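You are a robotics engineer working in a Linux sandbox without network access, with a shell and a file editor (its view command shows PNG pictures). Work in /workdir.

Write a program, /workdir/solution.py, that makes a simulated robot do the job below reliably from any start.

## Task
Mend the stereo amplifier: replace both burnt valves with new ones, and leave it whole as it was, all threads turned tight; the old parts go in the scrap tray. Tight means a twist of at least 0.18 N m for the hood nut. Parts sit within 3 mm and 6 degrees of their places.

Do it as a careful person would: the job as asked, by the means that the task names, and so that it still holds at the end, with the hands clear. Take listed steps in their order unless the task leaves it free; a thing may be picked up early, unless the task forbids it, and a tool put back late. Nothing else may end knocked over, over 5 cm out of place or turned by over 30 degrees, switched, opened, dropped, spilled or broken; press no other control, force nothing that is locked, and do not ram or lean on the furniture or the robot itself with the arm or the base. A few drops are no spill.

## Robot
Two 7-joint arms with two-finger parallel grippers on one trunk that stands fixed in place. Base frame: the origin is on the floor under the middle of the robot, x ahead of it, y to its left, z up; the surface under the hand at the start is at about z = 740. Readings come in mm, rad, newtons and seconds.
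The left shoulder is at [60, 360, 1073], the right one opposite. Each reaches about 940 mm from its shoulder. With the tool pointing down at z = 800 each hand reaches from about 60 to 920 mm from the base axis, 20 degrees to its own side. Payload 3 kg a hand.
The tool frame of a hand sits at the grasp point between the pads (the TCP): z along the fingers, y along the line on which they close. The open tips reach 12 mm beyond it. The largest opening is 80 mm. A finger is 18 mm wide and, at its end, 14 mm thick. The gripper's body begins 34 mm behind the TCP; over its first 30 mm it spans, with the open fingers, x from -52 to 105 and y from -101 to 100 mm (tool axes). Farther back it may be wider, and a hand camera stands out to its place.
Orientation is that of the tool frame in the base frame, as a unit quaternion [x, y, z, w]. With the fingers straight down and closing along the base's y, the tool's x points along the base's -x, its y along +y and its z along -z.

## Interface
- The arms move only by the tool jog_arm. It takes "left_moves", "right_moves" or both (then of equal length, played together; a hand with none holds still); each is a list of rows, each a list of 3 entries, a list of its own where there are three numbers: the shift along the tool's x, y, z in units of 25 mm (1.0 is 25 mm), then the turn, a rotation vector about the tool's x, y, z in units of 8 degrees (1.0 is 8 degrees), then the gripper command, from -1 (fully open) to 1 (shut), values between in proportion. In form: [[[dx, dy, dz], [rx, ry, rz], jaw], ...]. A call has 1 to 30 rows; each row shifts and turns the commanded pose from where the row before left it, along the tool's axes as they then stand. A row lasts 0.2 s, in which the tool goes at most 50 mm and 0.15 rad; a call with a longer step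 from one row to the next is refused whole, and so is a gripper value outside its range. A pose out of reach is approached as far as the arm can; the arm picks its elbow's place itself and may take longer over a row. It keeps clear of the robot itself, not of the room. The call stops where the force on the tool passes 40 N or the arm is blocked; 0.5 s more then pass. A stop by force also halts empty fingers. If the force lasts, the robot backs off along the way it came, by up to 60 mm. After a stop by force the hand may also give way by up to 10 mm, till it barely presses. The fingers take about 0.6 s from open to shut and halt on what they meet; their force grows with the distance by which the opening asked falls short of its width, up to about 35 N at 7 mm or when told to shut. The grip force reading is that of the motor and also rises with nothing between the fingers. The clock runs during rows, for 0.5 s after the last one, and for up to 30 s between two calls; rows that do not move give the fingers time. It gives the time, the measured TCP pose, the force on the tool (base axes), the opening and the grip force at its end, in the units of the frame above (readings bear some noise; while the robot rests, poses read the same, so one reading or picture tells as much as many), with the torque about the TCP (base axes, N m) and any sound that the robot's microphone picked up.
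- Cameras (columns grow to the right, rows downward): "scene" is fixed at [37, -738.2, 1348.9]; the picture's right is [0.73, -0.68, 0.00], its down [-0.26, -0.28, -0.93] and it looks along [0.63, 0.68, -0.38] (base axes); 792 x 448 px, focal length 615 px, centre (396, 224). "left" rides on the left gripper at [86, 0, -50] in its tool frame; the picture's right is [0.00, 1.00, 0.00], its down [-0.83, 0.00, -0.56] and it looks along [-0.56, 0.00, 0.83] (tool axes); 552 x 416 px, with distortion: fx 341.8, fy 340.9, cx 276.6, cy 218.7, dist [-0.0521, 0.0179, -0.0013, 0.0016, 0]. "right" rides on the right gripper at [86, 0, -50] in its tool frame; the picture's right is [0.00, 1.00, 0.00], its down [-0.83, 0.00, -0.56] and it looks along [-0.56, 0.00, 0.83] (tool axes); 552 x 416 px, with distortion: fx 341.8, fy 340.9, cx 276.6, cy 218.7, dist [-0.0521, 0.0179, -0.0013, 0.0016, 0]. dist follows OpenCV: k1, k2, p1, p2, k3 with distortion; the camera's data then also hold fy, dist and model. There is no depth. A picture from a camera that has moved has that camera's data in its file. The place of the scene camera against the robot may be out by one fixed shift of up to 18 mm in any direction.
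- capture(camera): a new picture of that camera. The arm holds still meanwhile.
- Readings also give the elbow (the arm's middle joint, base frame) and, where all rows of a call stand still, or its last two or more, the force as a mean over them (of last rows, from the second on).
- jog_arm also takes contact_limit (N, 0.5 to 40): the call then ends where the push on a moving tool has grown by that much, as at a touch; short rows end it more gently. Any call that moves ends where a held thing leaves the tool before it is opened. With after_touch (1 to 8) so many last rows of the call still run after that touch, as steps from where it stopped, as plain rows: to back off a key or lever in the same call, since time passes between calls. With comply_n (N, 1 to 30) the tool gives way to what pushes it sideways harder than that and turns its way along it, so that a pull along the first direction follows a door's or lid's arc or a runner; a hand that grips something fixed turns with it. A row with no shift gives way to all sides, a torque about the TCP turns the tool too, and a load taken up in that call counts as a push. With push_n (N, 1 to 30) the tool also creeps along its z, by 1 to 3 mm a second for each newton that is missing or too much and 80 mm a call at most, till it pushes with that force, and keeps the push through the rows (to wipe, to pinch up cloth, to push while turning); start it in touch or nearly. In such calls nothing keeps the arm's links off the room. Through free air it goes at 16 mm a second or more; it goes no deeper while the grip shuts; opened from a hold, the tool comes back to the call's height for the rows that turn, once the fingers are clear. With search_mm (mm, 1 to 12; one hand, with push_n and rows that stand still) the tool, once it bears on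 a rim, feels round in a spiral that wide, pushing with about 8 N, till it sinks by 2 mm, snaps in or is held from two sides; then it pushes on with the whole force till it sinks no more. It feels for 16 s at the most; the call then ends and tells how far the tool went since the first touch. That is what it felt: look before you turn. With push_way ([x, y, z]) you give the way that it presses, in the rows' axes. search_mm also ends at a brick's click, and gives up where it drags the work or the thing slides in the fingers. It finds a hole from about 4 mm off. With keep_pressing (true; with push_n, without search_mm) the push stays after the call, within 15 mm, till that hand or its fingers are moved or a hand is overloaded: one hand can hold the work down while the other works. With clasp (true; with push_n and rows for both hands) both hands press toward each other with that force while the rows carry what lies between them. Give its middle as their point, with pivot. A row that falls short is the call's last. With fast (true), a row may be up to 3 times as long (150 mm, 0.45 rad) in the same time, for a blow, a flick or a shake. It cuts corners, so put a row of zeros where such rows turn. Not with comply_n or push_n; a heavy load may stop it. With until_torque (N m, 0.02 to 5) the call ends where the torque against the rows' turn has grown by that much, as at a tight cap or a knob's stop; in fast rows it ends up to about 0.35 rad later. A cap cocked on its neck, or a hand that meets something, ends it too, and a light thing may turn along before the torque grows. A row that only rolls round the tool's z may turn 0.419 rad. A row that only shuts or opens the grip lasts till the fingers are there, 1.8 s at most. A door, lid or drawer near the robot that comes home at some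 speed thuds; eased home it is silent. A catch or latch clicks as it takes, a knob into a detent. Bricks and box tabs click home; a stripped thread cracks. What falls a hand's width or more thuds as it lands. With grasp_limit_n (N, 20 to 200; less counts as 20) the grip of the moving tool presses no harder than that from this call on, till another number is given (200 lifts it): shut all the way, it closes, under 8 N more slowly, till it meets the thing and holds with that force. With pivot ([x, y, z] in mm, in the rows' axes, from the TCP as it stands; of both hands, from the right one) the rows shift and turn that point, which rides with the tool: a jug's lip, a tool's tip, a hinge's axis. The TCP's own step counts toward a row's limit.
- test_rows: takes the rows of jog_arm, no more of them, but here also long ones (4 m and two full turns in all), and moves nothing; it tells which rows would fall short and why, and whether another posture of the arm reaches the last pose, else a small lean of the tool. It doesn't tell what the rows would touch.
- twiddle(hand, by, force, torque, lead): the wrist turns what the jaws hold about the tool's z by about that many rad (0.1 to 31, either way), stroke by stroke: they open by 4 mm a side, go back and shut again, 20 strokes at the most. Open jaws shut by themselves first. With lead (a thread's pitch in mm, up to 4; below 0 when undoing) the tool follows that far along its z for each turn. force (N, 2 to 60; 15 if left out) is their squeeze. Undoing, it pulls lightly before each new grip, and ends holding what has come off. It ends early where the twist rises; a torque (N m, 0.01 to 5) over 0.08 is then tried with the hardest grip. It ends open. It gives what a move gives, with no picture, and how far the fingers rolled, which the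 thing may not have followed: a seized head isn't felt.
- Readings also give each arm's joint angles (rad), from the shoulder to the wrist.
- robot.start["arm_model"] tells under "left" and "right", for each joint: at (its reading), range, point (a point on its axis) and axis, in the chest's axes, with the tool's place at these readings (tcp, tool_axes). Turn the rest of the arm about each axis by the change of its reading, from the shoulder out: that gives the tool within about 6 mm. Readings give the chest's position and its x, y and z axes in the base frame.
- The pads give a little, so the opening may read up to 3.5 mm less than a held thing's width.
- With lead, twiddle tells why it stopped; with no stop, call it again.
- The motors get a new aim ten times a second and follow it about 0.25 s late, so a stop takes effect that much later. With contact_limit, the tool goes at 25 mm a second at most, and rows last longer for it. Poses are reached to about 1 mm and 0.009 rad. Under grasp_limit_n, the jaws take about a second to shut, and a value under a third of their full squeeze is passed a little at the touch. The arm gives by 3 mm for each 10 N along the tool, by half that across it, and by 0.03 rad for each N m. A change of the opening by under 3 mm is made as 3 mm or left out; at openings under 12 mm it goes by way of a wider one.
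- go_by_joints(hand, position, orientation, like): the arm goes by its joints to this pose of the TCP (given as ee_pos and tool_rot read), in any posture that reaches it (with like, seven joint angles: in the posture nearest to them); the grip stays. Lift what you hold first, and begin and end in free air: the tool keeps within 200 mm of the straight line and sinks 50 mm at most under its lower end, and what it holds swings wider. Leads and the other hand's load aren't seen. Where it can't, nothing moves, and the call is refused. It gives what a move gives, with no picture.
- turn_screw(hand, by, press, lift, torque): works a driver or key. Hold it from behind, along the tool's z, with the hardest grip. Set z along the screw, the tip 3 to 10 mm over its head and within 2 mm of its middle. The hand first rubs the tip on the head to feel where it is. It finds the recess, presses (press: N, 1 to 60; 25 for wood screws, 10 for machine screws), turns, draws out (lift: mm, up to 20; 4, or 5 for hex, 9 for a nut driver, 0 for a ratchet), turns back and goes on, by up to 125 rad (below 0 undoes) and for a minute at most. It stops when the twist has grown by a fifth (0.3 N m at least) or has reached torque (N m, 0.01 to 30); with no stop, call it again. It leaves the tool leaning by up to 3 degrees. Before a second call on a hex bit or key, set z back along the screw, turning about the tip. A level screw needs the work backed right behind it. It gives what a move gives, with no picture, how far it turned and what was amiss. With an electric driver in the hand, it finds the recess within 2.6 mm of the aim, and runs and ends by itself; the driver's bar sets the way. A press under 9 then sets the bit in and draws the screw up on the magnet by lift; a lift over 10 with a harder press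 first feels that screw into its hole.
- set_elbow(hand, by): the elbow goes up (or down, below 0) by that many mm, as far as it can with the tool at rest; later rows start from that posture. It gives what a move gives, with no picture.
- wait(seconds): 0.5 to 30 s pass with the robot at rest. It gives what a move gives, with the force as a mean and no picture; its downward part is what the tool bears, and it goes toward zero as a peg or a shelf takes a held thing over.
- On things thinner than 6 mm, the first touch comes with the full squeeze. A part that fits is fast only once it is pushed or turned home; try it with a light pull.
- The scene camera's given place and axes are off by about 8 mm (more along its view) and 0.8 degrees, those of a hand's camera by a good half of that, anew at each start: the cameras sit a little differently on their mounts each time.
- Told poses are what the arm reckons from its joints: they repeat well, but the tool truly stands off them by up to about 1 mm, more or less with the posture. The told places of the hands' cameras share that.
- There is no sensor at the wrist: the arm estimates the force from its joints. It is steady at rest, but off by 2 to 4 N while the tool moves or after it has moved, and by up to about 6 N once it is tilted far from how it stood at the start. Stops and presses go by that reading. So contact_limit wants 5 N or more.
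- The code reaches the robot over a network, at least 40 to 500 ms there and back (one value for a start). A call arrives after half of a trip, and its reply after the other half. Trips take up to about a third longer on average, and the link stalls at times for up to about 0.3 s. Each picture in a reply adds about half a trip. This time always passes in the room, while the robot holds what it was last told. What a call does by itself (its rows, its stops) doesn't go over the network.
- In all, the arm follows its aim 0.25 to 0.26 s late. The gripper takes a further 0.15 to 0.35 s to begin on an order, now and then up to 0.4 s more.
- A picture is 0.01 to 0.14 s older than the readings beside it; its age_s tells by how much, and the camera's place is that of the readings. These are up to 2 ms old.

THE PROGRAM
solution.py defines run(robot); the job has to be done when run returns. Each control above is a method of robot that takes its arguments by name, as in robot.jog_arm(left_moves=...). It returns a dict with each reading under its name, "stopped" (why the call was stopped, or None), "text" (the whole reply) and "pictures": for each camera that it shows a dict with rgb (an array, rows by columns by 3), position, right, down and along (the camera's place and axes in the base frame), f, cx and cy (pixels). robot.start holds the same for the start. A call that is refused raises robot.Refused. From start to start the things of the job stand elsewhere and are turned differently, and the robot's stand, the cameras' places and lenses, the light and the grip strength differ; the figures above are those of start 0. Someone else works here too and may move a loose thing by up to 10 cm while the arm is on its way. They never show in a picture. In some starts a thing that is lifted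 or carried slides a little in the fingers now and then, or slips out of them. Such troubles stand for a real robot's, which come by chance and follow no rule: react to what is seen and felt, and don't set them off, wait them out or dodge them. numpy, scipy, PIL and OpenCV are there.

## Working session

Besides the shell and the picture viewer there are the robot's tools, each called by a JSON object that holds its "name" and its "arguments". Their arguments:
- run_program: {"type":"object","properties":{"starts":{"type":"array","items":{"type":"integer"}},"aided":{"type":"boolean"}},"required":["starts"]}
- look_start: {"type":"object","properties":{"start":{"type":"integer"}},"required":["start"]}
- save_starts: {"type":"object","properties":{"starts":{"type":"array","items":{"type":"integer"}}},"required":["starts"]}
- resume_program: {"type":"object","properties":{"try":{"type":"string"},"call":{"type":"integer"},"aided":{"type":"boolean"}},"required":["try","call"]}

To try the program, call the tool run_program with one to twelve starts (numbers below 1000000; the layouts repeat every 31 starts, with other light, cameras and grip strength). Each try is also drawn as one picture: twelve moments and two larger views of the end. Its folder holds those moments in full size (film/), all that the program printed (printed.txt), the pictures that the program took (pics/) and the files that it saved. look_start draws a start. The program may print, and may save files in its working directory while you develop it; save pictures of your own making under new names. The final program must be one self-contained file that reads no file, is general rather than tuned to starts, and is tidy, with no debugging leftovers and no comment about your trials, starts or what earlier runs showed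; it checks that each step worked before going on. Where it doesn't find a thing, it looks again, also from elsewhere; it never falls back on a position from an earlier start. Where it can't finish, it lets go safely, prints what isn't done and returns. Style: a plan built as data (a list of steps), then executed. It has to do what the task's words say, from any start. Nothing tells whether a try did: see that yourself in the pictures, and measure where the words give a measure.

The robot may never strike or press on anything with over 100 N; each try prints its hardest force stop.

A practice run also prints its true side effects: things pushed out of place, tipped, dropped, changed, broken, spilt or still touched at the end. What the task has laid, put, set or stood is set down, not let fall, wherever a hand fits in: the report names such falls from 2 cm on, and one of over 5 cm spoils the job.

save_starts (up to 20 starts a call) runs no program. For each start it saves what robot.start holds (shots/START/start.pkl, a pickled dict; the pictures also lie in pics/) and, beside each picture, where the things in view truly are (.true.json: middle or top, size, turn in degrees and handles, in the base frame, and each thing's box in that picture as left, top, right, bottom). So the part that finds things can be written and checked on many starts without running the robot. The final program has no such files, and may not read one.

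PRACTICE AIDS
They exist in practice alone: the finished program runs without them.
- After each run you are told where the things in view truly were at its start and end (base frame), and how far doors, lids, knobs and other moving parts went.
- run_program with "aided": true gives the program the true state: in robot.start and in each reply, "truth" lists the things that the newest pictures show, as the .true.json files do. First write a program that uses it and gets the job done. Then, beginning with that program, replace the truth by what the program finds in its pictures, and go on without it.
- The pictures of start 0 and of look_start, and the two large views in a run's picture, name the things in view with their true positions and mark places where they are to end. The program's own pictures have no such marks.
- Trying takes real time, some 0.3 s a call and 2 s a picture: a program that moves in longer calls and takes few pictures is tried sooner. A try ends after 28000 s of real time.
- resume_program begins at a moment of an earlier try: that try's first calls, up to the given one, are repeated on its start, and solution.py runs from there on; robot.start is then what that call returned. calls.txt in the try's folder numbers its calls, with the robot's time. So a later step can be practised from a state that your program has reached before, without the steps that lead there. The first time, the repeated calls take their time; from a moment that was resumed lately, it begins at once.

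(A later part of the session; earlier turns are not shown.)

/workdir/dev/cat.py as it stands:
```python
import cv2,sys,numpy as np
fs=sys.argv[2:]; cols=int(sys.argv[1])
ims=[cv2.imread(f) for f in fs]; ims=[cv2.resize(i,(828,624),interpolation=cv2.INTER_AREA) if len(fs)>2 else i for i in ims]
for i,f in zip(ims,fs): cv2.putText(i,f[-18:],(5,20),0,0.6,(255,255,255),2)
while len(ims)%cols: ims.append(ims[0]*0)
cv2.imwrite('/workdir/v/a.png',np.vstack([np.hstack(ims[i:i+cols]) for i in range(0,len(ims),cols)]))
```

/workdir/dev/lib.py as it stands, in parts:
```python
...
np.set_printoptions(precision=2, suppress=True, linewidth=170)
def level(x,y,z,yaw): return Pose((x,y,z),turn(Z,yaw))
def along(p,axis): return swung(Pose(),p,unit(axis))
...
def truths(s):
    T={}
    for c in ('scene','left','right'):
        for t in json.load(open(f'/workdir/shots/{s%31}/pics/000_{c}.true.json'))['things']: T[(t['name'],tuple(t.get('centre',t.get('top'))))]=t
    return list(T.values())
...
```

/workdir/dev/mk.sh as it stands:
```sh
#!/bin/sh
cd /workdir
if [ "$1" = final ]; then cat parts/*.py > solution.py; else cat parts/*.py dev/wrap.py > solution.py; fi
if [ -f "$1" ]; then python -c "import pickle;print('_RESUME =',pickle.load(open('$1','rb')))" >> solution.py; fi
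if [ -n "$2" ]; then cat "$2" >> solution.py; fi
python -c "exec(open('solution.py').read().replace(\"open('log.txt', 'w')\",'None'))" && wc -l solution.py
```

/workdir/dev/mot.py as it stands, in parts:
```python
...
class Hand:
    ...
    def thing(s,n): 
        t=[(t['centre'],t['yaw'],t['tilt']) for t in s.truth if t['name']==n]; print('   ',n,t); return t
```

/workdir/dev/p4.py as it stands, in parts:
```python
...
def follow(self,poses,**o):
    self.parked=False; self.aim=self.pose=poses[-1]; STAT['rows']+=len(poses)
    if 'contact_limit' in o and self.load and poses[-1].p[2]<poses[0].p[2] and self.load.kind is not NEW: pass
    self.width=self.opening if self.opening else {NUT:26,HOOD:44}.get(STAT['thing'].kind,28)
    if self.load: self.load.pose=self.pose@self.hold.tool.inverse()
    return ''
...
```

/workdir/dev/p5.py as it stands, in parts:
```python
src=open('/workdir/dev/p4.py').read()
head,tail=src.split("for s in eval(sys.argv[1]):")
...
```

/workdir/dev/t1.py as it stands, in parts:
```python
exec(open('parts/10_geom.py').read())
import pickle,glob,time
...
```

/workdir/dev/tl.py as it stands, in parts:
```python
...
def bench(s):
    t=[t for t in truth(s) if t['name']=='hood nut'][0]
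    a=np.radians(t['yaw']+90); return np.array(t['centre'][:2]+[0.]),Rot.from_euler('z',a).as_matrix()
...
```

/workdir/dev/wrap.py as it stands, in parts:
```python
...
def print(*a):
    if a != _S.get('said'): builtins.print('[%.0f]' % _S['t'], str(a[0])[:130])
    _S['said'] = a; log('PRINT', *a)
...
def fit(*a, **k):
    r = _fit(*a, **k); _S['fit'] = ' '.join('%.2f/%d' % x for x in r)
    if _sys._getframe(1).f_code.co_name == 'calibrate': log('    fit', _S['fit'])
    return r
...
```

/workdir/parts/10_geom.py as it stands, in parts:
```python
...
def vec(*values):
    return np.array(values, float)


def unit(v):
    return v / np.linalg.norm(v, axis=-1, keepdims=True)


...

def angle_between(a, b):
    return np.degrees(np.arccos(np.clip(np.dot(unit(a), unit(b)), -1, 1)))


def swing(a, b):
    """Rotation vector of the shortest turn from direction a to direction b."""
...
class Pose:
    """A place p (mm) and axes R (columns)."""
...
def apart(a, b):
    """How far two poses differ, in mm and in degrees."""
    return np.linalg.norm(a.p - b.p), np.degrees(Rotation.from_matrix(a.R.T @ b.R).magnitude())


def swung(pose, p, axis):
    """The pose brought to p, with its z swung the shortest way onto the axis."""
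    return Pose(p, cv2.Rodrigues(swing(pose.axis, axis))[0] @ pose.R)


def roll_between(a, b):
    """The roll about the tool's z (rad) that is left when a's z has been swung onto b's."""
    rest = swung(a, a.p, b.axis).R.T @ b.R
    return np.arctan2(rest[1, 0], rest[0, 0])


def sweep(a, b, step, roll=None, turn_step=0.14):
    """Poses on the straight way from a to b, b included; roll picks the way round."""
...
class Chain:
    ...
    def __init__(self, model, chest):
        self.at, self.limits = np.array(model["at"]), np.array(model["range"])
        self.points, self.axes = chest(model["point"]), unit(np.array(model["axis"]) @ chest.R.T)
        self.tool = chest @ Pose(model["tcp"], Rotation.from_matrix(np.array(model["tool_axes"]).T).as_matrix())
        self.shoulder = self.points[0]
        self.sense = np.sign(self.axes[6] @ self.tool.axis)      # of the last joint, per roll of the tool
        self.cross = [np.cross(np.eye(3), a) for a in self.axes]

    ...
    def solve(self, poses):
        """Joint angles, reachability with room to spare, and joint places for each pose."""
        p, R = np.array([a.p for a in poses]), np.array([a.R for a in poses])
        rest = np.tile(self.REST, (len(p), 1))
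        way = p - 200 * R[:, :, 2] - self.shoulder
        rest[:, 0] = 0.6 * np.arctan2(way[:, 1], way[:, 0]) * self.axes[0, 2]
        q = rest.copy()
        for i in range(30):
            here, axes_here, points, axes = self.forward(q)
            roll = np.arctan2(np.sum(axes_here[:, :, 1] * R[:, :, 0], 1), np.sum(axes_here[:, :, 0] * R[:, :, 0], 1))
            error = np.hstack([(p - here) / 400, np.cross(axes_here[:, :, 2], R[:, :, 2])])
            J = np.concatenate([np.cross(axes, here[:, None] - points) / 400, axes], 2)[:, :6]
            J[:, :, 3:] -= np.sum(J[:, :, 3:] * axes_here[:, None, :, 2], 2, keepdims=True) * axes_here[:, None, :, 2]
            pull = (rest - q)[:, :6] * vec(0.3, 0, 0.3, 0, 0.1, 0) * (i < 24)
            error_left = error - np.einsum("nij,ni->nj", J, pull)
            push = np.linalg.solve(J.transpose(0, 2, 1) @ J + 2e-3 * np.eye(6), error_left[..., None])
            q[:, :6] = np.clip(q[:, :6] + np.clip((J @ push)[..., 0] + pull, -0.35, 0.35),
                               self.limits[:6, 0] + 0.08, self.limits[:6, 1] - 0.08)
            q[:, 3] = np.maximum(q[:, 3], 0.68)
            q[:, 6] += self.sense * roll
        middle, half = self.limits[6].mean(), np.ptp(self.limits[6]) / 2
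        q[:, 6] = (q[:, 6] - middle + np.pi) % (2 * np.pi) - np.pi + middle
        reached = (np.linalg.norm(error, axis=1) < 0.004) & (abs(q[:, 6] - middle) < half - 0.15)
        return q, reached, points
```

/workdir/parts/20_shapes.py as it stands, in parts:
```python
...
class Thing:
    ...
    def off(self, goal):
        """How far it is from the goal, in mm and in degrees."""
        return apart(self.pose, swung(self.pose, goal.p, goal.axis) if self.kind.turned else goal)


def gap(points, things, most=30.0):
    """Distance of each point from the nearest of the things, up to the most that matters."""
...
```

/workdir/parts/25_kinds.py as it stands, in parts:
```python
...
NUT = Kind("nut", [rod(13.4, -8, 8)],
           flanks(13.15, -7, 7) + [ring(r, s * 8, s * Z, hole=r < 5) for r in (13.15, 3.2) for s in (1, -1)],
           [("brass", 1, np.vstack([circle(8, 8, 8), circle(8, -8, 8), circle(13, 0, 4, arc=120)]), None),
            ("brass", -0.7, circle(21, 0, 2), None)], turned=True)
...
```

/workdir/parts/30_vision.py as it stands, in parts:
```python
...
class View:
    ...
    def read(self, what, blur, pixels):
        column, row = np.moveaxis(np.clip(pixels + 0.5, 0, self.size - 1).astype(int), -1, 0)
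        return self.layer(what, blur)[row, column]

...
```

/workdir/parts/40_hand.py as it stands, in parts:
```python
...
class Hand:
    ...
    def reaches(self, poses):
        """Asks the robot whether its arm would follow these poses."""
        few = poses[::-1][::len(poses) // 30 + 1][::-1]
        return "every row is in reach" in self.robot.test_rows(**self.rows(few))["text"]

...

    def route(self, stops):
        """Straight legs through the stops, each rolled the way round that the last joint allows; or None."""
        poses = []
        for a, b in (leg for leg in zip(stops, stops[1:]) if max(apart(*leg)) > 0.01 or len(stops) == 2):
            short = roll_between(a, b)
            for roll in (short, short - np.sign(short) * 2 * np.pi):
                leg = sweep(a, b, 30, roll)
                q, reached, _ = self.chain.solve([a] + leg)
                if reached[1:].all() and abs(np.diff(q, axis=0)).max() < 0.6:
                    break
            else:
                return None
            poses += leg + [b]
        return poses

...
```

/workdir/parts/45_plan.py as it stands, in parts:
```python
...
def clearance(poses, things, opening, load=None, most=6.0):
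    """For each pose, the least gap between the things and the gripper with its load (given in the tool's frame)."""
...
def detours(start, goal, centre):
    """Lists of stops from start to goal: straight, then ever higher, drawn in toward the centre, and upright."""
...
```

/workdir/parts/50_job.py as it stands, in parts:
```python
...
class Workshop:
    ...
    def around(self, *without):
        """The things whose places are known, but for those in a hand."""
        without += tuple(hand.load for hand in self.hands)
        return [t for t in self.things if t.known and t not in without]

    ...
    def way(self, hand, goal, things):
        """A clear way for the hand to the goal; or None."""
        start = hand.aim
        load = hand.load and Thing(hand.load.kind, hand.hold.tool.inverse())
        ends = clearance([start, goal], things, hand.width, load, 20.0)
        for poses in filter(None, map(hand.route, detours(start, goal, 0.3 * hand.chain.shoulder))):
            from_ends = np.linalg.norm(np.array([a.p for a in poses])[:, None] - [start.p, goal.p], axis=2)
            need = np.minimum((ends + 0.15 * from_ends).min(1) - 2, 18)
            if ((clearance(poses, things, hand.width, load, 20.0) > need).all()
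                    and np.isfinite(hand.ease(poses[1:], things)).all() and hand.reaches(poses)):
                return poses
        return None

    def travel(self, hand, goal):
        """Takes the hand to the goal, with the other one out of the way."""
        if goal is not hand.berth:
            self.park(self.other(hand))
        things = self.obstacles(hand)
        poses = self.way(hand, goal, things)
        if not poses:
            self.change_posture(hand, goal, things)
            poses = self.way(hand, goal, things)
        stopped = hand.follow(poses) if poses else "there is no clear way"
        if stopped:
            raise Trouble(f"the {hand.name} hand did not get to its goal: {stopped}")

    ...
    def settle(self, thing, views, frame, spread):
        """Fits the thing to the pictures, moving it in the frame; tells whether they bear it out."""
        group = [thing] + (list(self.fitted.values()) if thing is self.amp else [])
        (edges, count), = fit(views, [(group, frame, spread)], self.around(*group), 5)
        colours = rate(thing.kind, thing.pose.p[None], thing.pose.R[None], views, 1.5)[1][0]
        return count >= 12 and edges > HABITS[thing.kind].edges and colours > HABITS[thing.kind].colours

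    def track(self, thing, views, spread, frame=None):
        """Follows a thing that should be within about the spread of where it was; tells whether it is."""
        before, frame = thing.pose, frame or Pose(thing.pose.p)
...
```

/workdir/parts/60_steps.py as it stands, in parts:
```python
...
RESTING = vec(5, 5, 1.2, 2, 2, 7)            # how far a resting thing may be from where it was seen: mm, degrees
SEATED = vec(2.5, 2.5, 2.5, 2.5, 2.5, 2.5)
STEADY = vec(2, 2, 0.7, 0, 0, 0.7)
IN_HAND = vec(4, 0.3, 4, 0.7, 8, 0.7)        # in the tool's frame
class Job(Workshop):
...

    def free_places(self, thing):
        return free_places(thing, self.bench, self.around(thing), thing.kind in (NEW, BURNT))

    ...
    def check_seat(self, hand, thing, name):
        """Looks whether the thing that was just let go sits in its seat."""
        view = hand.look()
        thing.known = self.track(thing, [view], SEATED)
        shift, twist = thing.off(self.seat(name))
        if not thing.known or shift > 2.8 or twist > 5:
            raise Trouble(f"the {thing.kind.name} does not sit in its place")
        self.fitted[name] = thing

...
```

View /workdir/runs/017_start5/film.png

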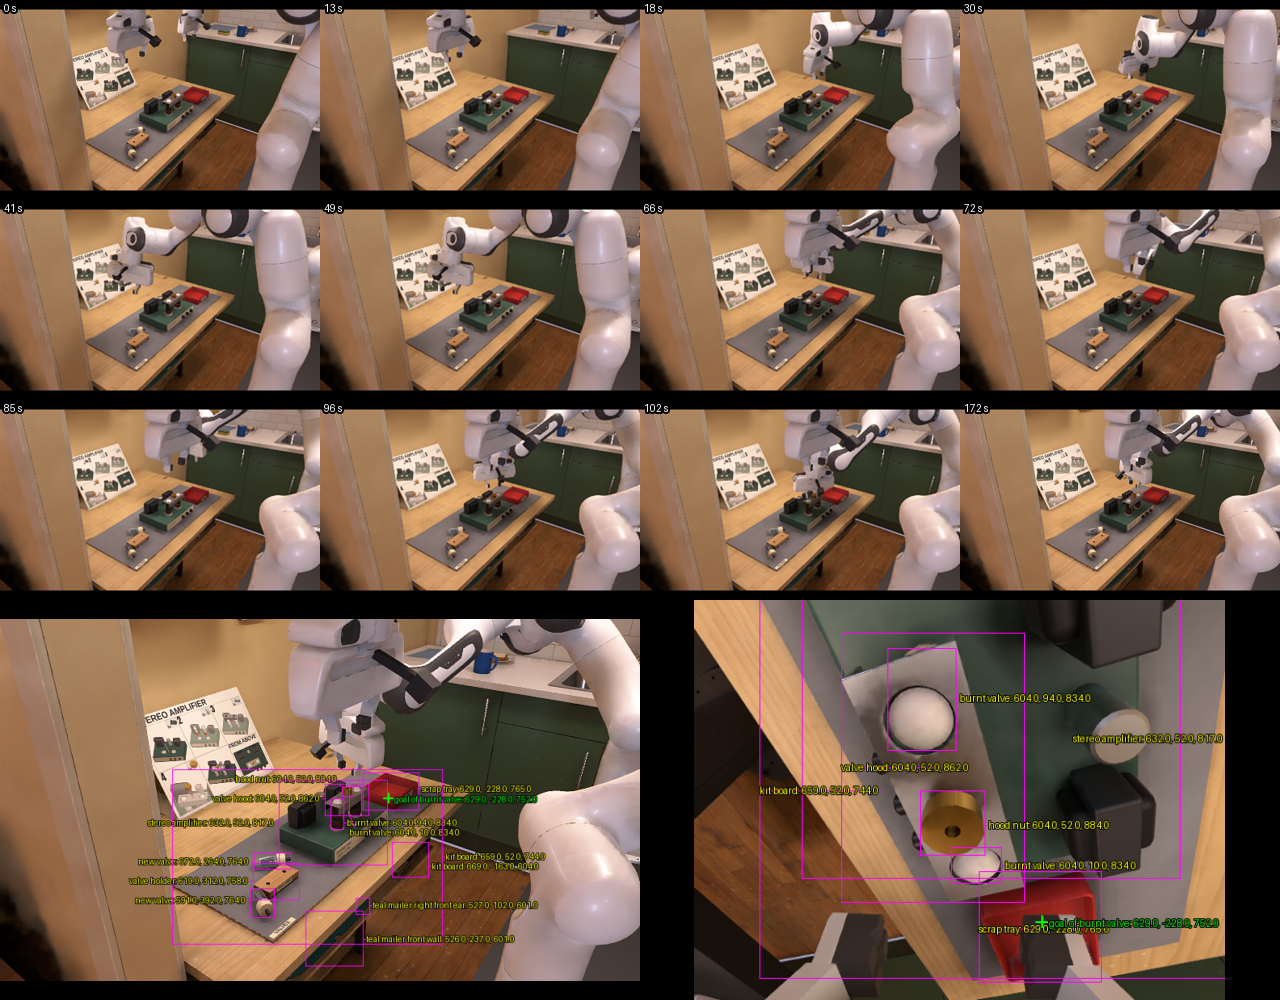

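```bash
cd /workdir && cat > dev/q1.py <<'EOF'
exec(open('/workdir/dev/lib.py').read())
for s in range(31):
    print(s,[(t['tilt'],t['centre'][2]) for t in truths(s) if t['name']=='new valve'],end='; ')
EOF
python dev/q1.py
```

```text
0 [(92, 763.0), (92, 763.0)]; 1 [(92, 764.0), (59, 777.0)]; 2 [(92, 764.0), (92, 764.0)]; 3 [(92, 764.0), (92, 764.0)]; 4 [(92, 764.0), (92, 764.0)]; 5 [(92, 763.0), (92, 763.0)]; 6 [(92, 764.0), (92, 764.0)]; 7 [(92, 764.0), (92, 764.0)]; 8 [(92, 764.0), (0, 798.0)]; 9 [(92, 764.0), (92, 764.0)]; 10 [(92, 764.0), (92, 764.0)]; 11 [(92, 764.0), (92, 764.0)]; 12 [(92, 764.0), (92, 764.0)]; 13 [(92, 764.0), (92, 764.0)]; 14 [(105, 761.0), (92, 763.0)]; 15 [(92, 764.0), (92, 764.0)]; 16 [(92, 764.0), (92, 764.0)]; 17 [(92, 764.0), (92, 764.0)]; 18 [(92, 763.0), (92, 763.0)]; 19 [(92, 763.0), (92, 763.0)]; 20 [(92, 764.0), (92, 764.0)]; 21 [(92, 764.0), (92, 764.0)]; 22 [(92, 764.0), (92, 764.0)]; 23 [(92, 763.0), (92, 763.0)]; 24 [(92, 763.0), (92, 763.0)]; 25 [(92, 764.0), (92, 764.0)]; 26 [(92, 764.0), (92, 764.0)]; 27 [(92, 764.0), (92, 764.0)]; 28 [(92, 764.0), (92, 764.0)]; 29 [(98, 767.0), (92, 764.0)]; 30 [(92, 764.0), (92, 764.0)]; 
```

```bash
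cd /workdir && cat > dev/ed.py <<'EOF'
def sub(p,a,b):
    p='/workdir/'+p; s=open(p).read(); assert s.count(a)==1,(p,a,s.count(a)); open(p,'w').write(s.replace(a,b))
def between(p,a,b,new):
    p='/workdir/'+p; s=open(p).read(); assert s.count(a)==1,(p,a,s.count(a)); i=s.index(a); j=s.index(b,i+1) if b else len(s); open(p,'w').write(s[:i]+new+s[j:])
EOF
python - <<'EOF'
exec(open('dev/ed.py').read())
between('parts/10_geom.py','        middle, half = self.limits[6]',None,'''        q[:, 6] = (q[:, 6] - self.neutral + np.pi) % (2 * np.pi) - np.pi + self.neutral
        return q, np.linalg.norm(error, axis=1) < 0.004, points
''')
sub('parts/10_geom.py','''        self.shoulder = self.points[0]
''','''        self.shoulder = self.points[0]
        self.neutral, self.play = self.limits[6].mean(), np.ptp(self.limits[6]) / 2       # of the last joint
''')
sub('parts/10_geom.py','''def angle_between(a, b):
    return np.degrees(np.arccos(np.clip(np.dot(unit(a), unit(b)), -1, 1)))


''','')
sub('dev/lib.py','def level(','def angle_between(a,b): return np.degrees(np.arccos(np.clip(np.dot(unit(a), unit(b)), -1, 1)))\ndef level(')
between('parts/40_hand.py','    def route(self',None,'''    def postures(self, poses, things, margin):
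        """Joint angles for each pose, and whether the arm gets there with its links that far from the things."""
        q, reached, joints = self.chain.solve(poses)
        flange, wrist, elbow = joints[:, 6] - 107 * np.array([a.axis for a in poses]), joints[:, 5], joints[:, 3]
        links = np.stack([flange] + [wrist + t * (elbow - wrist) for t in (0, 0.25, 0.5, 1)], 1)
        return q, reached & (gap(links, things, margin + 1.0).min(1) > margin)

    def ease(self, poses, things):
        """For each pose, the cost of the arm's posture there; infinite if out of reach or too near the things."""
        q, fine = self.postures(poses, things, 75)
        wound = abs(q[:, 6] - self.chain.neutral) / self.chain.play
        cost = (4 * np.maximum(0.45 - q[:, 5], 0) * (0.5 + abs(q[:, 4])) + 3 * np.maximum(1.0 - q[:, 3], 0)
                + 0.3 * q[:, 4] ** 2 + 0.1 * wound ** 2 + 9 * np.maximum(wound - 0.75, 0))
        return np.where(fine & (wound < 0.9), cost, np.inf)

    def route(self, stops, things):
        """Straight legs through the stops, each rolled the way round that the last joint allows; or None."""
        poses, wound = [], self.joints[6] - self.chain.neutral
        for a, b in (leg for leg in zip(stops, stops[1:]) if max(apart(*leg)) > 0.01 or len(stops) == 2):
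            short = roll_between(a, b)
            for roll in (short, short - np.sign(short) * 2 * np.pi):
                leg = sweep(a, b, 30, roll)
                q, fine = self.postures([a] + leg, things, 68)
                q[:, 6] = np.unwrap(np.r_[wound, q[:, 6] - self.chain.neutral])[1:]
                if (fine[1:].all() and abs(np.diff(q, axis=0)).max() < 0.6
                        and abs(q[:, 6]).max() < max(0.95 * self.chain.play, abs(q[0, 6]) + 0.1)):
                    break
            else:
                return None
            poses, wound = poses + leg + [b], q[-1, 6]
        return poses
''')
between('parts/50_job.py','        for poses in filter(None, map','    def travel(','''        for stops in detours(start, goal, 0.3 * hand.chain.shoulder):
            poses = hand.route(stops, things)
            if poses:
                from_ends = np.linalg.norm(np.array([a.p for a in poses])[:, None] - [start.p, goal.p], axis=2)
                need = np.minimum((ends + 0.15 * from_ends).min(1) - 2, 18)
                if (clearance(poses, things, hand.width, load, 20.0) > need).all() and hand.reaches(poses):
                    return poses
        return None

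''')
# resting valves
sub('parts/50_job.py','''        (edges, count), = fit(views, [(group, frame, spread)], self.around(*group), 5)
''','''        (edges, count), = fit(views, [(group, frame, spread)], self.around(*group), 5)
        flat = all(thing is not hand.load for hand in self.hands) and at_rest(thing, self.bench.pose.p[2])
        if flat:
            thing.pose = flat
            (edges, count), = fit(views, [(group, Pose(flat.p), vec(2, 2, 0.7, 0, 0, 3))], self.around(*group), 3)
''')
sub('parts/45_plan.py','''def free_places(''','''def at_rest(thing, floor):
    """The pose of a valve that lies flat on the floor or of a nut that stands on it, if the thing is near that."""
    if not thing.kind.turned:
        return None
    level = unit(thing.pose.axis * (1, 1, 0) + 1e-9)
    axis, height = (Z, 8) if thing.kind is NUT else (unit(level - 0.035 * Z), 15.5)
    pose = swung(thing.pose, vec(*thing.pose.p[:2], floor + height), axis)
    shift, twist = thing.off(pose)
    return pose if shift < 2.8 and twist < 6 else None


def free_places(''')
sub('parts/60_steps.py','''SEATED = vec(2.5, 2.5, 2.5, 2.5, 2.5, 2.5)
''','''SEATED = vec(2, 2, 2, 0, 0, 1)
''')
sub('parts/60_steps.py','thing.known = self.track(thing, [view], SEATED)','thing.known = self.track(thing, [view], np.full(6, 2.5))')
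sub('dev/p4.py',"self.parked=False; self.aim=self.pose=poses[-1];","self.parked=False; self.aim=self.pose=poses[-1]; self.joints=self.chain.solve(poses[-1:])[0][0];")
EOF
dev/mk.sh; export OMP_NUM_THREADS=1; timeout 300 python dev/p4.py '[5]'
```

```text
1505 solution.py
5 922 38s nut:r0/0.1 >[159, -192]0.7 hoo:r0/0.0 >[175, -336]1.8 bur:r45/0.6 >[24, -304]2.2 bur:r-15/0.2 >[15, -244]3.4 new:l45/2.6 new:l90/0.4 >[95, 352]2.8 new:l45/1.2 hoo:r0/0.8 nut:r0/0.1
```

{"name": "run_program", "arguments": {"starts": [5,23], "aided": true}}

```text
start 5: the program ran to its end; ended at 1096 s after 457 calls; force stops 0; side effects: none; picture: runs/018_start5/film.png
truly, at the start (base frame, mm): valve hood middle [604.0, 52.0, 862.0], turned -90.0 degrees; new valve middle [591.0, 392.0, 763.0], turned 51.0 degrees; new valve middle [672.0, 264.0, 763.0], turned -35.0 degrees; hood nut middle [604.0, 52.0, 881.0], turned -90.0 degrees; burnt valve middle [604.0, 94.0, 834.0], turned -90.0 degrees; burnt valve middle [604.0, 10.0, 834.0], turned -90.0 degrees; scrap top [629.0, -228.0, 752.0], turned -90.0 degrees; scrap tray middle [629.0, -228.0, 765.0], turned -90.0 degrees; stereo amplifier middle [632.0, 52.0, 817.0], turned -90.0 degrees; valve holder middle [619.0, 312.0, 758.0], turned -90.0 degrees; kit board middle [659.0, 52.0, 744.0], turned -90.0 degrees
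truly, at the end (base frame, mm): valve hood middle [779.0, -299.0, 758.0], turned -90.0 degrees; new valve middle [604.0, 10.0, 834.0], turned -78.0 degrees; new valve middle [604.0, 94.0, 834.0], turned 73.0 degrees; hood nut middle [760.0, -150.0, 756.0], turned 50.0 degrees; burnt valve middle [618.0, -226.0, 768.0], turned -93.0 degrees; burnt valve middle [630.0, -265.0, 768.0], turned -69.0 degrees; scrap top [629.0, -228.0, 752.0], turned -90.0 degrees
truly, parts that move: teal mailer right front ear turns from 90 (shut) to 0 (open) degrees: -0 at the start, -0 to -0 on the way, -0 at the end; teal mailer front wall turns from 90 (shut) to 0 (open) degrees: 0 at the start, 0 to 0 on the way, 0 at the end; teal mailer left front ear turns from 90 (shut) to 0 (open) degrees: -0 at the start, -0 to -0 on the way, -0 at the end
[459] While trying to put the left burnt valve in the scrap tray: the tray is not where it was.
[643] While trying to put the left burnt valve in the scrap tray: no grip on the burnt valve was found.
[692] While trying to plug a new valve into the right socket: the new valve has slid too far in the fingers.
[896] While trying to put the hood back on: the amplifier is not where it was.
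[1096] Not done: put the hood back on; screw the hood nut on tight; take the hands clear.
robot 1096 s, real 1511 s, cpu 157 s, 457 calls, 76 looks

start 23: the program ran to its end; ended at 782 s after 295 calls; force stops 0; side effects: none; picture: runs/018_start23/film.png
truly, at the start (base frame, mm): valve hood middle [654.0, 2.0, 862.0], turned -90.0 degrees; new valve middle [586.0, 240.0, 763.0], turned 94.0 degrees; new valve middle [722.0, 201.0, 763.0], turned -85.0 degrees; hood nut middle [654.0, 2.0, 881.0], turned -90.0 degrees; burnt valve middle [654.0, 44.0, 834.0], turned -90.0 degrees; burnt valve middle [654.0, -40.0, 834.0], turned -90.0 degrees; scrap top [679.0, -278.0, 752.0], turned -90.0 degrees; valve holder middle [669.0, 262.0, 758.0], turned -90.0 degrees; stereo amplifier middle [682.0, 2.0, 817.0], turned -90.0 degrees; scrap tray middle [679.0, -278.0, 765.0], turned -90.0 degrees; kit board middle [709.0, 2.0, 744.0], turned -90.0 degrees
truly, at the end (base frame, mm): valve hood middle [829.0, -351.0, 758.0], turned -90.0 degrees; new valve middle [586.0, 256.0, 763.0], turned -160.0 degrees; new valve middle [722.0, 201.0, 764.0], turned -85.0 degrees; hood nut middle [807.0, -202.0, 756.0], turned -94.0 degrees; burnt valve middle [683.0, -203.0, 767.0], turned 99.0 degrees; burnt valve middle [679.0, -236.0, 768.0], turned -96.0 degrees; scrap top [676.0, -258.0, 752.0], turned -96.0 degrees
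truly, parts that move: teal mailer right front ear turns from 90 (shut) to 0 (open) degrees: -0 at the start, -0 to -0 on the way, -0 at the end; teal mailer front wall turns from 90 (shut) to 0 (open) degrees: 0 at the start, 0 to 0 on the way, 0 at the end
[444] While trying to put the left burnt valve in the scrap tray: the tray is not where it was.
[507] While trying to plug a new valve into the right socket: the new valve is not clearly seen in the hand.
[782] Not done: plug a new valve into the right socket; plug a new valve into the left socket; put the hood back on; screw the hood nut 
robot 782 s, real 1087 s, cpu 117 s, 295 calls, 47 looks
```

```bash
cd /workdir && sed -n '/STEP unscrew/,$p' runs/018_start5/log.txt | grep -v "   seen" | cut -c1-210 | head -150
```

```text
  86.2 STEP unscrew the hood nut and set it aside #46
  86.2  approach right nut [602.9  53.3 881.2] tilt 0.0 dir 166 ERR [-1.1  1.3  0.2] (true tilt 0 yaw -90.0) lean 0 cost 0.1 [0.  0.  7.5]
  96.5   look 11 right #51 [603.8  53.7 944.2] axis [   0    0 -100] w 47.1 q [ 0.2  0.6  0.5  1.6 -0.3  1.  -0.6]
  96.5     settle OK  0.86/58 e 0.78 c 0.90 nut [603.4  53.3 881.6] tilt 0.0 dir 167 ERR [-0.6  1.3  0.6] (true tilt 0 yaw -90.0)
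 101.5    #53 jog_arm {'right_moves': 10, 'contact_limit': 8} [604.8  53.7 889.9] F [1.8 0.5 1. ] w 47.1 q [ 0.2  0.7  0.5  1.6 -0.4  0.9 -0.6] | None |  
 101.5   approach -> True
 168.0    #54 twiddle {'hand': 'right', 'by': -31, 'force': 25, 'lead': np.float64(-1.0)} [603.7  51.5 891.8] F [0.8 0.7 0.4] w 40.9 q [-0.   0.8  0.9  1.6 -0.7  1.  -3.4] | None |  -15.533
 170.0  approach right nut [603.4  53.3 884.1] tilt 0.0 dir 166 ERR [-0.6  1.3  1.1] (true tilt 0 yaw 81.0) lean 0 cost 0.0 [0.  0.  7.5]
 179.2   look 12 right #60 [603.4  53.7 947.1] axis [   0    0 -100] w 48.0 q [ 0.3  0.6  0.4  1.6 -0.3  1.  -0.6]
 179.2     settle OK  0.88/58 e 0.81 c 0.91 nut [603.2  53.2 884.2] tilt 0.0 dir 166 ERR [-0.8  1.2  1.2] (true tilt 0 yaw 81.0)
 184.3    #62 jog_arm {'right_moves': 10, 'contact_limit': 8} [604.2  53.7 891.5] F [2.  0.1 0.5] w 48.0 q [ 0.3  0.7  0.4  1.7 -0.3  0.9 -0.6] | None |  
 184.3   approach -> True
 251.1    #63 twiddle {'hand': 'right', 'by': -31, 'force': 25, 'lead': np.float64(-1.0)} [603.8  52.  894.6] F [ 0.1  0.8 -1. ] w 41.2 q [-0.   0.8  0.8  1.6 -0.7  1.  -3.4] | None |  -15.533
 253.1  approach right nut [603.2  53.2 886.7] tilt 0.0 dir 166 ERR [-0.8  1.2  0.7] (true tilt 0 yaw -109.0) lean 0 cost 0.0 [0.  0.  7.5]
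 262.4   look 13 right #69 [602.7  52.4 950. ] axis [   0    0 -100] w 48.4 q [ 0.3  0.6  0.4  1.6 -0.2  1.  -0.7]
 262.4     settle OK  0.86/58 e 0.78 c 0.93 nut [603.2  53.3 886.2] tilt 0.0 dir 167 ERR [-0.8  1.3  0.2] (true tilt 0 yaw -109.0)
 267.4    #71 jog_arm {'right_moves': 10, 'contact_limit': 8} [604.3  52.6 892.8] F [1.3 0.1 0. ] w 48.4 q [ 0.3  0.6  0.4  1.7 -0.3  0.9 -0.6] | None |  
 267.4   approach -> True
 319.8    #72 twiddle {'hand': 'right', 'by': -31, 'force': 25, 'lead': np.float64(-1.0)} [603.9  51.2 899.2] F [ 1.1 -0.1 -0.6] w 24.8 q [-0.   0.8  0.8  1.6 -0.7  1.  -3.4] | it has come off its thread and is
 323.4   lifted, width 24.5
 323.4  recover
 325.0  hover right [ 762.1 -137.5  756.2] cost 0.7
 334.3   look 14 right #79 [ 762.2 -137.1  793.5] axis [   0    0 -100] w 24.5 q [ 0.1  1.   0.2  1.3 -0.2  0.9 -0.8]
 334.3     settle OK  0.66/52 e 0.70 c 1.00 nut [ 766.6 -124.1  779.4] tilt 7.4 dir -121 ERR [ 3.6 13.9 -6.6] (true tilt 1 yaw 50.0)
 336.3   hover -> [ -3.3 -11.3   8.4] 7.1 deg
 339.5    #81 jog_arm {'right_moves': 12, 'contact_limit': 5} [ 760.3 -148.3  766.6] F [ 1.   0.3 -0.8] w 24.5 q [ 0.2  1.1  0.2  1.2 -0.3  1.  -0.8] | None |  
 340.5   release nut [ 763.7 -136.2  750.8] tilt 0.1 dir 146 ERR [ 2.7 12.8 -8.2] (true tilt 7 yaw 50.0) w 24.5
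 345.8   look 15 right #86 [ 763.4 -141.2  821.7] axis [ -6 -11 -99] w 40.6 q [ 0.2  1.   0.2  1.2 -0.3  1.1 -0.8]
 345.8     settle OK  0.84/58 e 0.85 c 0.53 nut [ 759.7 -148.8  756.8] tilt 0.0 dir -122 ERR [-0.3  1.2  0.8] (true tilt 0 yaw 50.0)
 345.8 STEP take off the hood and set it aside #86
 345.8  approach right hood [602.9  53.3 862.7] tilt 0.0 yaw 0.0 ERR [-1.1  1.3  0.7] (true tilt 0 yaw -90.0) lean 0 cost 0.0 [ 0.  0. -7.]
 354.7   look 16 right #91 [603.1  53.9 921.4] axis [   0    0 -100] w 65.7 q [ 0.4  0.6  0.4  1.6 -0.2  0.9 -0.8]
 354.7     settle OK  0.90/136 e 0.75 c 0.79 hood [603.2  53.1 863. ] tilt 0.0 yaw 0.0 ERR [-0.8  1.1  1. ] (true tilt 0 yaw -90.0)
 359.8    #93 jog_arm {'right_moves': 10, 'contact_limit': 8} [604.4  53.2 866.5] F [0.5 0.8 1.2] w 65.7 q [ 0.4  0.7  0.3  1.7 -0.3  0.8 -0.8] | None |  
 359.8   approach -> True
 363.9   lifted, width 44.0
 363.9  hover right [ 778.5 -297.5  769.2] cost 1.8
 370.8   look 17 right #99 [ 779.7 -297.2  791.3] axis [   0    0 -100] w 44.0 q [-0.1  0.9  0.2  1.4 -0.2  0.8 -1.4]
 370.8     settle OK  0.74/79 e 0.67 c 0.71 hood [ 779.9 -296.8  787.8] tilt 0.5 yaw 0.0 ERR [-1.1  1.2  0.8] (true tilt 0 yaw -90.0)
 372.6   hover -> [-0.2 -0.4  0. ] 0.5 deg
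 375.8    #101 jog_arm {'right_moves': 12, 'contact_limit': 5} [ 778.4 -298.3  762.7] F [-0.1 -0.3  1.8] w 44.0 q [-0.1  1.   0.2  1.4 -0.2  0.8 -1.4] | stopped in row 12 (right hand): the force on the tool cha
 376.8   release hood [ 777.8 -297.7  760. ] tilt 0.1 yaw 0.0 ERR [-1.2  1.3  1. ] (true tilt 0 yaw -90.0) w 44.0
 381.9   look 18 right #106 [ 777.7 -297.2  819.2] axis [  -1    0 -100] w 59.8 q [-0.1  0.9  0.2  1.4 -0.2  0.9 -1.4]
 381.9     settle OK  1.00/144 e 0.95 c 1.00 hood [ 777.9 -297.9  758.9] tilt 0.1 yaw 0.1 ERR [-1.1  1.1  0.9] (true tilt 0 yaw -90.0)
 381.9 STEP put the right burnt valve in the scrap tray #106
 381.9  approach right burnt valve [602.9  11.3 834.2] tilt 0.0 dir 166 ERR [-1.1  1.3  0.2] (true tilt 0 yaw -90.0) lean 45 cost 0.6 [ 0.  0. 14.]
 398.2   look 19 right #111 [621.9 -22.3 887.1] axis [-36  61 -71] w 49.9 q [-0.3  0.8  0.8  1.7  0.3  0.9 -1.9]
 398.2     settle OK  0.87/44 e 0.45 c 0.60 burnt valve [602.3  12.5 833.3] tilt 0.0 dir 170 ERR [-1.7  2.5 -0.7] (true tilt 0 yaw -90.0)
 403.4    #113 jog_arm {'right_moves': 10, 'contact_limit': 8} [602.2  12.7 846.9] F [ 1.3 -1.3  4.1] w 49.9 q [-0.2  0.9  0.8  1.7  0.3  0.8 -1.9] | None |  
 403.4   approach -> True
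 406.9    #115 jog_arm {'right_moves': 6} [602.2  11.7 902.4] F [ 1.9 -0.1  1.4] w 27.9 q [-0.3  0.8  0.8  1.8  0.3  0.9 -1.9] | None | pop 
 406.9   lifted, width 27.9
 406.9  hover right [ 627.2 -250.   770.8] cost 2.2
 413.2   look 20 right #119 [ 640.9 -249.7  803.6] axis [-54   0 -84] w 27.9 q [0.1 0.8 0.1 1.5 0.1 1.4 0.1]
 413.2     settle OK  0.91/43 e 0.67 c 0.37 burnt valve [ 627.8 -249.2  802.8] tilt 75.9 dir 1 ERR [-0.2  0.8 -0.2] (true tilt 78 yaw 110.0)
 413.2     settle OK  0.96/35 e 0.92 c 0.81 tray [ 625.7 -229.2  766.3] tilt 0.0 yaw 0.1 ERR [-3.3 -1.2  1.3] (true tilt 0 yaw -90.0)
 415.4   hover -> [-3.  -3.8 -2.3] 1.9 deg
 418.8    #121 jog_arm {'right_moves': 12, 'contact_limit': 5} [ 639.5 -253.8  771.9] F [1.4 1.2 0.3] w 27.9 q [0.1 0.9 0.1 1.4 0.1 1.4 0.1] | stopped in row 12 (right hand): the force on the tool changed by as
 419.8   release burnt valve [ 625.1 -253.2  772.1] tilt 77.8 dir 1 ERR [-0.9  0.8 -0.9] (true tilt 81 yaw 106.0) w 27.9
 424.6   look 21 right #126 [ 670.1 -254.1  818.1] axis [-57   0 -82] w 38.1 q [0.1 0.9 0.  1.3 0.  1.5 0.1]
 424.6     settle OK  0.89/50 e 0.64 c 0.25 burnt valve [ 628.9 -246.9  766.8] tilt 87.7 dir -1 ERR [-1.1  1.1 -0.2] (true tilt 92 yaw 88.0)
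 424.6 STEP put the left burnt valve in the scrap tray #126
 424.6  approach right burnt valve [602.9  95.3 834.2] tilt 0.0 dir 166 ERR [-1.1  1.3  0.2] (true tilt 0 yaw -90.0) lean -15 cost 0.2 [ 0.  0. 14.]
 442.1   look 22 right #131 [612.6 105.6 900.6] axis [-17 -19 -97] w 49.9 q [ 0.6  1.   0.2  1.  -0.2  1.4  0. ]
 442.1     settle OK  0.94/42 e 0.58 c 0.79 burnt valve [603.1  95.3 836. ] tilt 0.0 dir 168 ERR [-0.9  1.3  2. ] (true tilt 0 yaw -90.0)
 447.1    #133 jog_arm {'right_moves': 10, 'contact_limit': 8} [604.7  95.  848.8] F [0.9 0.9 0.4] w 49.9 q [ 0.6  0.9  0.2  1.2 -0.2  1.3  0. ] | None |  
 447.1   approach -> True
 450.6    #135 jog_arm {'right_moves': 6} [603.9  95.2 904. ] F [ 1.4  0.  -2.9] w 28.2 q [ 0.6  0.9  0.2  1.1 -0.2  1.4  0. ] | None | pop 
 450.6   lifted, width 28.2
 450.6  hover right [ 615.4 -193.2  786.6] cost 3.4
 459.2   look 23 right #139 [ 625.8 -192.7  826.5] axis [-57   0 -82] w 28.2 q [-0.2  0.9  0.6  1.5 -0.3  1.5 -2.7]
 459.2     settle BAD 0.91/34 e 0.44 c 0.09 burnt valve [ 612.4 -192.7  814.3] tilt 72.8 dir -1 ERR [-3.6  0.3 -1.7] (true tilt 49 yaw 57.0)
 459.2    NOT SEEN burnt valve [ 616.2 -192.7  817.6] tilt 49.2 dir 0 ERR [0.2 0.3 1.6] (true tilt 49 yaw 57.0) moved 0.0 mm 0.0 deg
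 459.2     settle BAD 0.79/52 e 0.77 c -0.02 tray [ 629.2 -225.2  766.1] tilt 0.0 yaw 0.1 ERR [0.2 2.8 1.1] (true tilt 0 yaw -90.0)
 459.2    NOT SEEN tray [ 625.7 -229.2  766.3] tilt 0.0 yaw 0.1 ERR [-3.3 -1.2  1.3] (true tilt 0 yaw -90.0) moved 0.0 mm 0.0 deg
 459.2 PRINT While trying to put the left burnt valve in the scrap tray: the tray is not where it was.
 459.2  recover
 462.8  hover right [ 591.9 -153.9  782. ] cost 3.0
 465.5    #142 jog_arm {'right_moves': 3} [ 603.7 -153.6  824. ] F [ 2.6 -2.7  8.6] w 27.9 q [-0.2  0.9  0.6  1.5 -0.2  1.4 -2.7] | None |  
 466.9    #143 jog_arm {'right_moves': 3} [ 603.5 -153.   823.9] F [ 2.5 -1.5  8.3] w 27.9 q [-0.2  0.9  0.6  1.5 -0.2  1.4 -2.7] | None |  
 466.9   look 24 right #144 [ 602.6 -152.8  824. ] axis [-58   0 -82] w 27.9 q [-0.2  0.9  0.6  1.5 -0.2  1.4 -2.7]
 466.9     settle OK  0.90/34 e 0.43 c 0.38 burnt valve [ 596.5 -153.2  814.1] tilt 76.5 dir -1 ERR [ 3.5 -0.2  0.1] (true tilt 52 yaw 59.0)
 469.1    #145 jog_arm {'right_moves': 13, 'contact_limit': 5} [ 603.2 -153.7  823.1] F [ 2.9  0.5 -1.1] w 27.9 q [-0.2  0.9  0.6  1.5 -0.2  1.4 -2.7] | stopped in row 3 (right hand): the force on the tool chan
 470.1   release burnt valve [ 595.5 -154.3  813.5] tilt 76.5 dir -2 ERR [ 4.5  0.7 -0.5] (true tilt 54 yaw 62.0) w 27.9
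 474.9   look 25 right #150 [ 632.9 -154.1  868.6] axis [-58   1 -82] w 44.0 q [-0.1  0.9  0.6  1.3 -0.2  1.6 -2.7]
 474.9     settle OK  0.63/44 e 0.38 c 0.32 burnt valve [ 586.6 -125.7  815.4] tilt 78.6 dir 45 ERR [-31.4 100.3  47.4] (true tilt 92 yaw -93.0)
 480.1   look 26 right #154 [ 622.9 -229.8 1009.9] axis [ 26   0 -97] w 44.0 q [-0.5  0.1  0.7  2.2 -0.2  0.6 -2.8]
 486.0   look 27 right #158 [ 626.5 -227.4 1008.9] axis [ -4 -25 -97] w 44.0 q [-0.2  0.3  0.5  1.9 -0.4  1.2 -0.9]
 486.0     settle OK  1.00/148 e 0.96 c 0.72 tray [ 627.9 -225.9  766.4] tilt 0.0 yaw -0.1 ERR [-1.1  2.1  1.4] (true tilt 0 yaw -90.0)
 486.0  approach right burnt valve [ 586.6 -125.7  815.4] tilt 78.6 dir 45 ERR [-31.4 100.3  47.4] (true tilt 92 yaw -93.0) lean 65 cost 0.0 [0. 0. 6.]
 495.5   look 28 right #163 [ 599.3 -112.1  869.7] axis [-17 -17 -97] w 49.9 q [ 0.   0.6  0.5  1.8 -0.4  1.  -0.1]
 495.5     settle BAD 0.13/48 e 0.14 c 0.30 burnt valve [ 603.2 -132.1  820. ] tilt 72.7 dir 29 ERR [-14.8  93.9  52. ] (true tilt 92 yaw -93.0)
 495.5    NOT SEEN burnt valve [ 586.6 -125.7  815.4] tilt 78.6 dir 45 ERR [-31.4 100.3  47.4] (true tilt 92 yaw -93.0) moved 0.0 mm 0.0 deg
 495.5   approach -> False
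 500.2   look 29 right #167 [ 587.8 -124.6 1009.3] axis [-20 -17 -97] w 49.9 q [-0.   0.3  0.5  1.8 -0.2  1.3 -0.1]
 506.2   look 30 right #171 [ 585.3 -125.1 1009.6] axis [ 20 -16 -97] w 49.9 q [-0.2  0.1  0.7  2.1 -0.4  0.9 -1.7]
 506.2     settle OK  0.63/50 e 0.55 c 0.16 burnt valve [ 634.1 -218.3  786.5] tilt 25.9 dir 165 ERR [16.1  7.7 18.5] (true tilt 92 yaw -93.0)
 506.2  approach right burnt valve [ 634.1 -218.3  786.5] tilt 25.9 dir 165 ERR [16.1  7.7 18.5] (true tilt 92 yaw -93.0) lean 45 cost 0.2 [ 0.  0. 14.]
 515.9   look 31 right #176 [ 645.2 -221.2  851.1] axis [-32   8 -95] w 49.9 q [-0.4  0.7  0.7  1.7 -0.3  1.1 -2.5]
 515.9     settle BAD 0.20/44 e 0.09 c 0.27 burnt valve [ 626.7 -211.9  786.8] tilt 28.9 dir 130 ERR [ 8.7 14.1 18.8] (true tilt 92 yaw -93.0)
 515.9    NOT SEEN burnt valve [ 634.1 -218.3  786.5] tilt 25.9 dir 165 ERR [16.1  7.7 18.5] (true tilt 92 yaw -93.0) moved 0.0 mm 0.0 deg
 515.9   approach -> False
 520.9   look 32 right #180 [ 691.5 -238.8 1002. ] axis [   0    0 -100] w 49.9 q [-0.4  0.4  0.7  1.8 -0.3  1.1 -2.4]
 526.8   look 33 right #184 [ 635.5 -216.2 1009.5] axis [-13 -23 -96] w 49.9 q [-0.1  0.3  0.4  1.8 -0.3  1.3 -0.6]
 526.8     settle OK  0.56/24 e 0.36 c 0.54 burnt valve [ 769.  -327.5  774.9] tilt 43.3 dir 127 ERR [139.  -62.5   6.9] (true tilt 92 yaw -69.0)
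 526.8  approach right burnt valve [ 769.  -327.5  774.9] tilt 43.3 dir 127 ERR [139.  -62.5   6.9] (true tilt 92 yaw -69.0) lean 65 cost 0.6 [-3.6  0.  15.7]
 535.3   look 34 right #189 [ 776.9 -336.6  839.7] axis [-23  29 -93] w 49.9 q [-0.4  1.1  0.6  1.1 -0.2  1.3 -2.1]
 535.3     settle BAD 0.18/44 e 0.13 c 0.34 burnt valve [ 781.2 -341.9  771.5] tilt 44.2 dir 113 ERR [151.2 -76.9   3.5] (true tilt 92 yaw -69.0)
 535.3    NOT SEEN burnt valve [ 769.  -327.5  774.9] tilt 43.3 dir 127 ERR [139.  -62.5   6.9] (true tilt 92 yaw -69.0) moved 0.0 mm 0.0 deg
 535.3   approach -> False
 540.3   look 35 right #193 [ 800.3 -379.  1001.3] axis [   0    0 -100] w 49.9 q [-0.4  0.8  0.5  1.2 -0.4  1.3 -2. ]
 546.2   look 36 right #197 [ 770.7 -327.4 1009.6] axis [-24  -9 -97] w 49.9 q [-0.   0.8  0.2  1.  -0.2  1.6 -0.2]
 546.2     settle BAD 0.38/62 e 0.23 c 0.43 burnt valve [ 777.5 -346.   786.6] tilt 11.2 dir -85 ERR [147.5 -81.   18.6] (true tilt 92 yaw -69.0)
 546.2     settle BAD 0.44/46 e 0.38 c 0.42 burnt valve [ 778.6 -336.2  777.2] tilt 8.7 dir 78 ERR [148.6 -71.2   9.2] (true tilt 92 yaw -69.0)
 546.2     settle BAD 0.40/55 e 0.33 c 0.45 burnt valve [ 779.6 -337.7  781.5] tilt 2.5 dir 90 ERR [149.6 -72.7  13.5] (true tilt 92 yaw -69.0)
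 546.2    NOT SEEN burnt valve [ 769.  -327.5  774.9] tilt 43.3 dir 127 ERR [139.  -62.5   6.9] (true tilt 92 yaw -69.0) moved 0.0 mm 0.0 deg
 551.0   look 37 right #201 [ 741.3 -316.6  982.1] axis [   0    0 -100] w 49.9 q [-0.2  0.5  0.3  1.6 -0.2  1.1 -0.2]
 556.9   look 38 right #205 [ 798.3 -294.4  989.9] axis [ 13 -22 -97] w 49.9 q [-0.2  0.7  0.4  1.4 -0.6  1.1 -1.7]
 556.9     settle OK  0.70/37 e 0.39 c 0.24 burnt valve [ 646.1 -261.2  783.8] tilt 27.4 dir -39 ERR [16.1  3.8 15.8] (true tilt 92 yaw -69.0)
 556.9  approach right burnt valve [ 646.1 -261.2  783.8] tilt 27.4 dir -39 ERR [16.1  3.8 15.8] (true tilt 92 yaw -69.0) lean 30 cost 0.6 [ 0.  0. 22.]
 569.0   look 39 right #210 [ 652.7 -266.   858. ] axis [   4   -3 -100] w 49.9 q [ 0.1  0.5  0.1  2.1 -0.1  0.6  0.9]
 569.0     settle BAD 0.28/31 e 0.17 c 0.39 burnt valve [ 663.3 -269.7  786.4] tilt 24.6 dir -8 ERR [33.3 -4.7 18.4] (true tilt 92 yaw -69.0)
 569.0    NOT SEEN burnt valve [ 646.1 -261.2  783.8] tilt 27.4 dir -39 ERR [16.1  3.8 15.8] (true tilt 92 yaw -69.0) moved 0.0 mm 0.0 deg
 569.0   approach -> False
 574.0   look 40 right #214 [ 600.3 -222.  1001.6] axis [   0    0 -100] w 49.9 q [ 0.1  0.1  0.1  2.1 -0.   0.9  1. ]
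 579.9   look 41 right #218 [ 648.1 -260.  1009.3] axis [-13 -23 -97] w 49.9 q [ 0.   0.3  0.2  1.8 -0.3  1.2 -0.7]
 579.9     settle OK  0.86/89 e 0.52 c 0.33 burnt valve [ 617.2 -225.1  768.8] tilt 91.3 dir 3 ERR [-0.8  0.9  0.8] (true tilt 92 yaw -93.0)
 579.9  approach left burnt valve [ 617.2 -225.1  768.8] tilt 91.3 dir 3 ERR [-0.8  0.9  0.8] (true tilt 92 yaw -93.0) lean -90 cost 9.7 [16.  0. 22.]
 610.5   look 42 left #225 [ 637.7 -188.4  829. ] axis [  1 -50 -87] w 49.9 q [ 0.4  1.   0.4  1.3  0.2  0.5 -2.6]
 610.5     settle OK  0.57/41 e 0.35 c 0.30 burnt valve [ 637.6 -220.7  768.8] tilt 86.7 dir 14 ERR [19.6  5.3  0.8] (true tilt 92 yaw -93.0)
 610.5   approach -> False
 610.5  approach right burnt valve [ 637.6 -220.7  768.8] tilt 86.7 dir 14 ERR [19.6  5.3  0.8] (true tilt 92 yaw -93.0) lean -75 cost 6.8 [12.6  0.  33.4]
 643.1   look 43 right #232 [ 675.1 -186.1  831.9] axis [-11 -41 -91] w 49.9 q [ 0.2  0.7  0.2  1.6 -0.5  1.1 -2.7]
 643.1     settle OK  0.66/29 e 0.53 c 0.40 burnt valve [ 626.7 -227.2  763.1] tilt 92.0 dir 5 ERR [ 8.7 -1.2 -4.9] (true tilt 92 yaw -93.0)
 643.1   approach -> False
 643.1 PRINT While trying to put the left burnt valve in the scrap tray: no grip on the burnt valve was found.
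 643.1  recover
 643.1 STEP plug a new valve into the right socket #232
 643.1  approach left new valve [670.7 265.4 763.6] tilt 92.0 dir 45 ERR [-1.3  1.4 -0.4] (true tilt 92 yaw -34.0) lean 45 cost 2.7 [-4.9  0.  34.9]
 672.1   look 44 left #239 [725.1 318.4 805.1] axis [-52 -51 -68] w 49.9 q [-0.2  1.2  0.2  0.8  0.3  1.7  0.7]
 672.1     settle OK  0.73/46 e 0.48 c 0.68 new valve [670.6 264.6 763.6] tilt 92.0 dir 45 ERR [-1.4  0.6 -0.4] (true tilt 92 yaw -34.0)
 677.5    #241 jog_arm {'left_moves': 10, 'contact_limit': 8} [696.8 289.4 767.3] F [-2.  -0.2  0.8] w 49.9 q [-0.2  1.1  0.2  1.1  0.4  1.6  0.6] | None |  
 677.5   approach -> True
 681.3   lifted, width 27.3
 681.3  hover left [602.9  11.3 834.2] cost 3.4
 692.0   look 45 left #248 [603.7  16.2 897.3] axis [-18 -68 -71] w 27.3 q [-0.3  0.7  0.8  1.9  0.6  0.7 -1.9]
 692.0     settle OK  0.53/32 e 0.30 c 0.69 new valve [600.5   4.7 861.5] tilt 19.5 dir -95 ERR [-1.5 -6.3 -0.5] (true tilt 0 yaw 85.0)
 692.0     settle OK  0.73/64 e 0.36 c 0.20 amplifier [632.   52.7 817.7] tilt 0.0 yaw -1.3 ERR [0.  0.7 0.7] (true tilt 0 yaw -90.0)
 692.0 PRINT While trying to plug a new valve into the right socket: the new valve has slid too far in the fingers.
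 692.0  recover
```

```bash
cd /workdir/runs/018_start5 && python ../../dev/cat.py 2 a014.jpg a020.jpg a024.jpg a045.jpg
```

```text
(no output)
```

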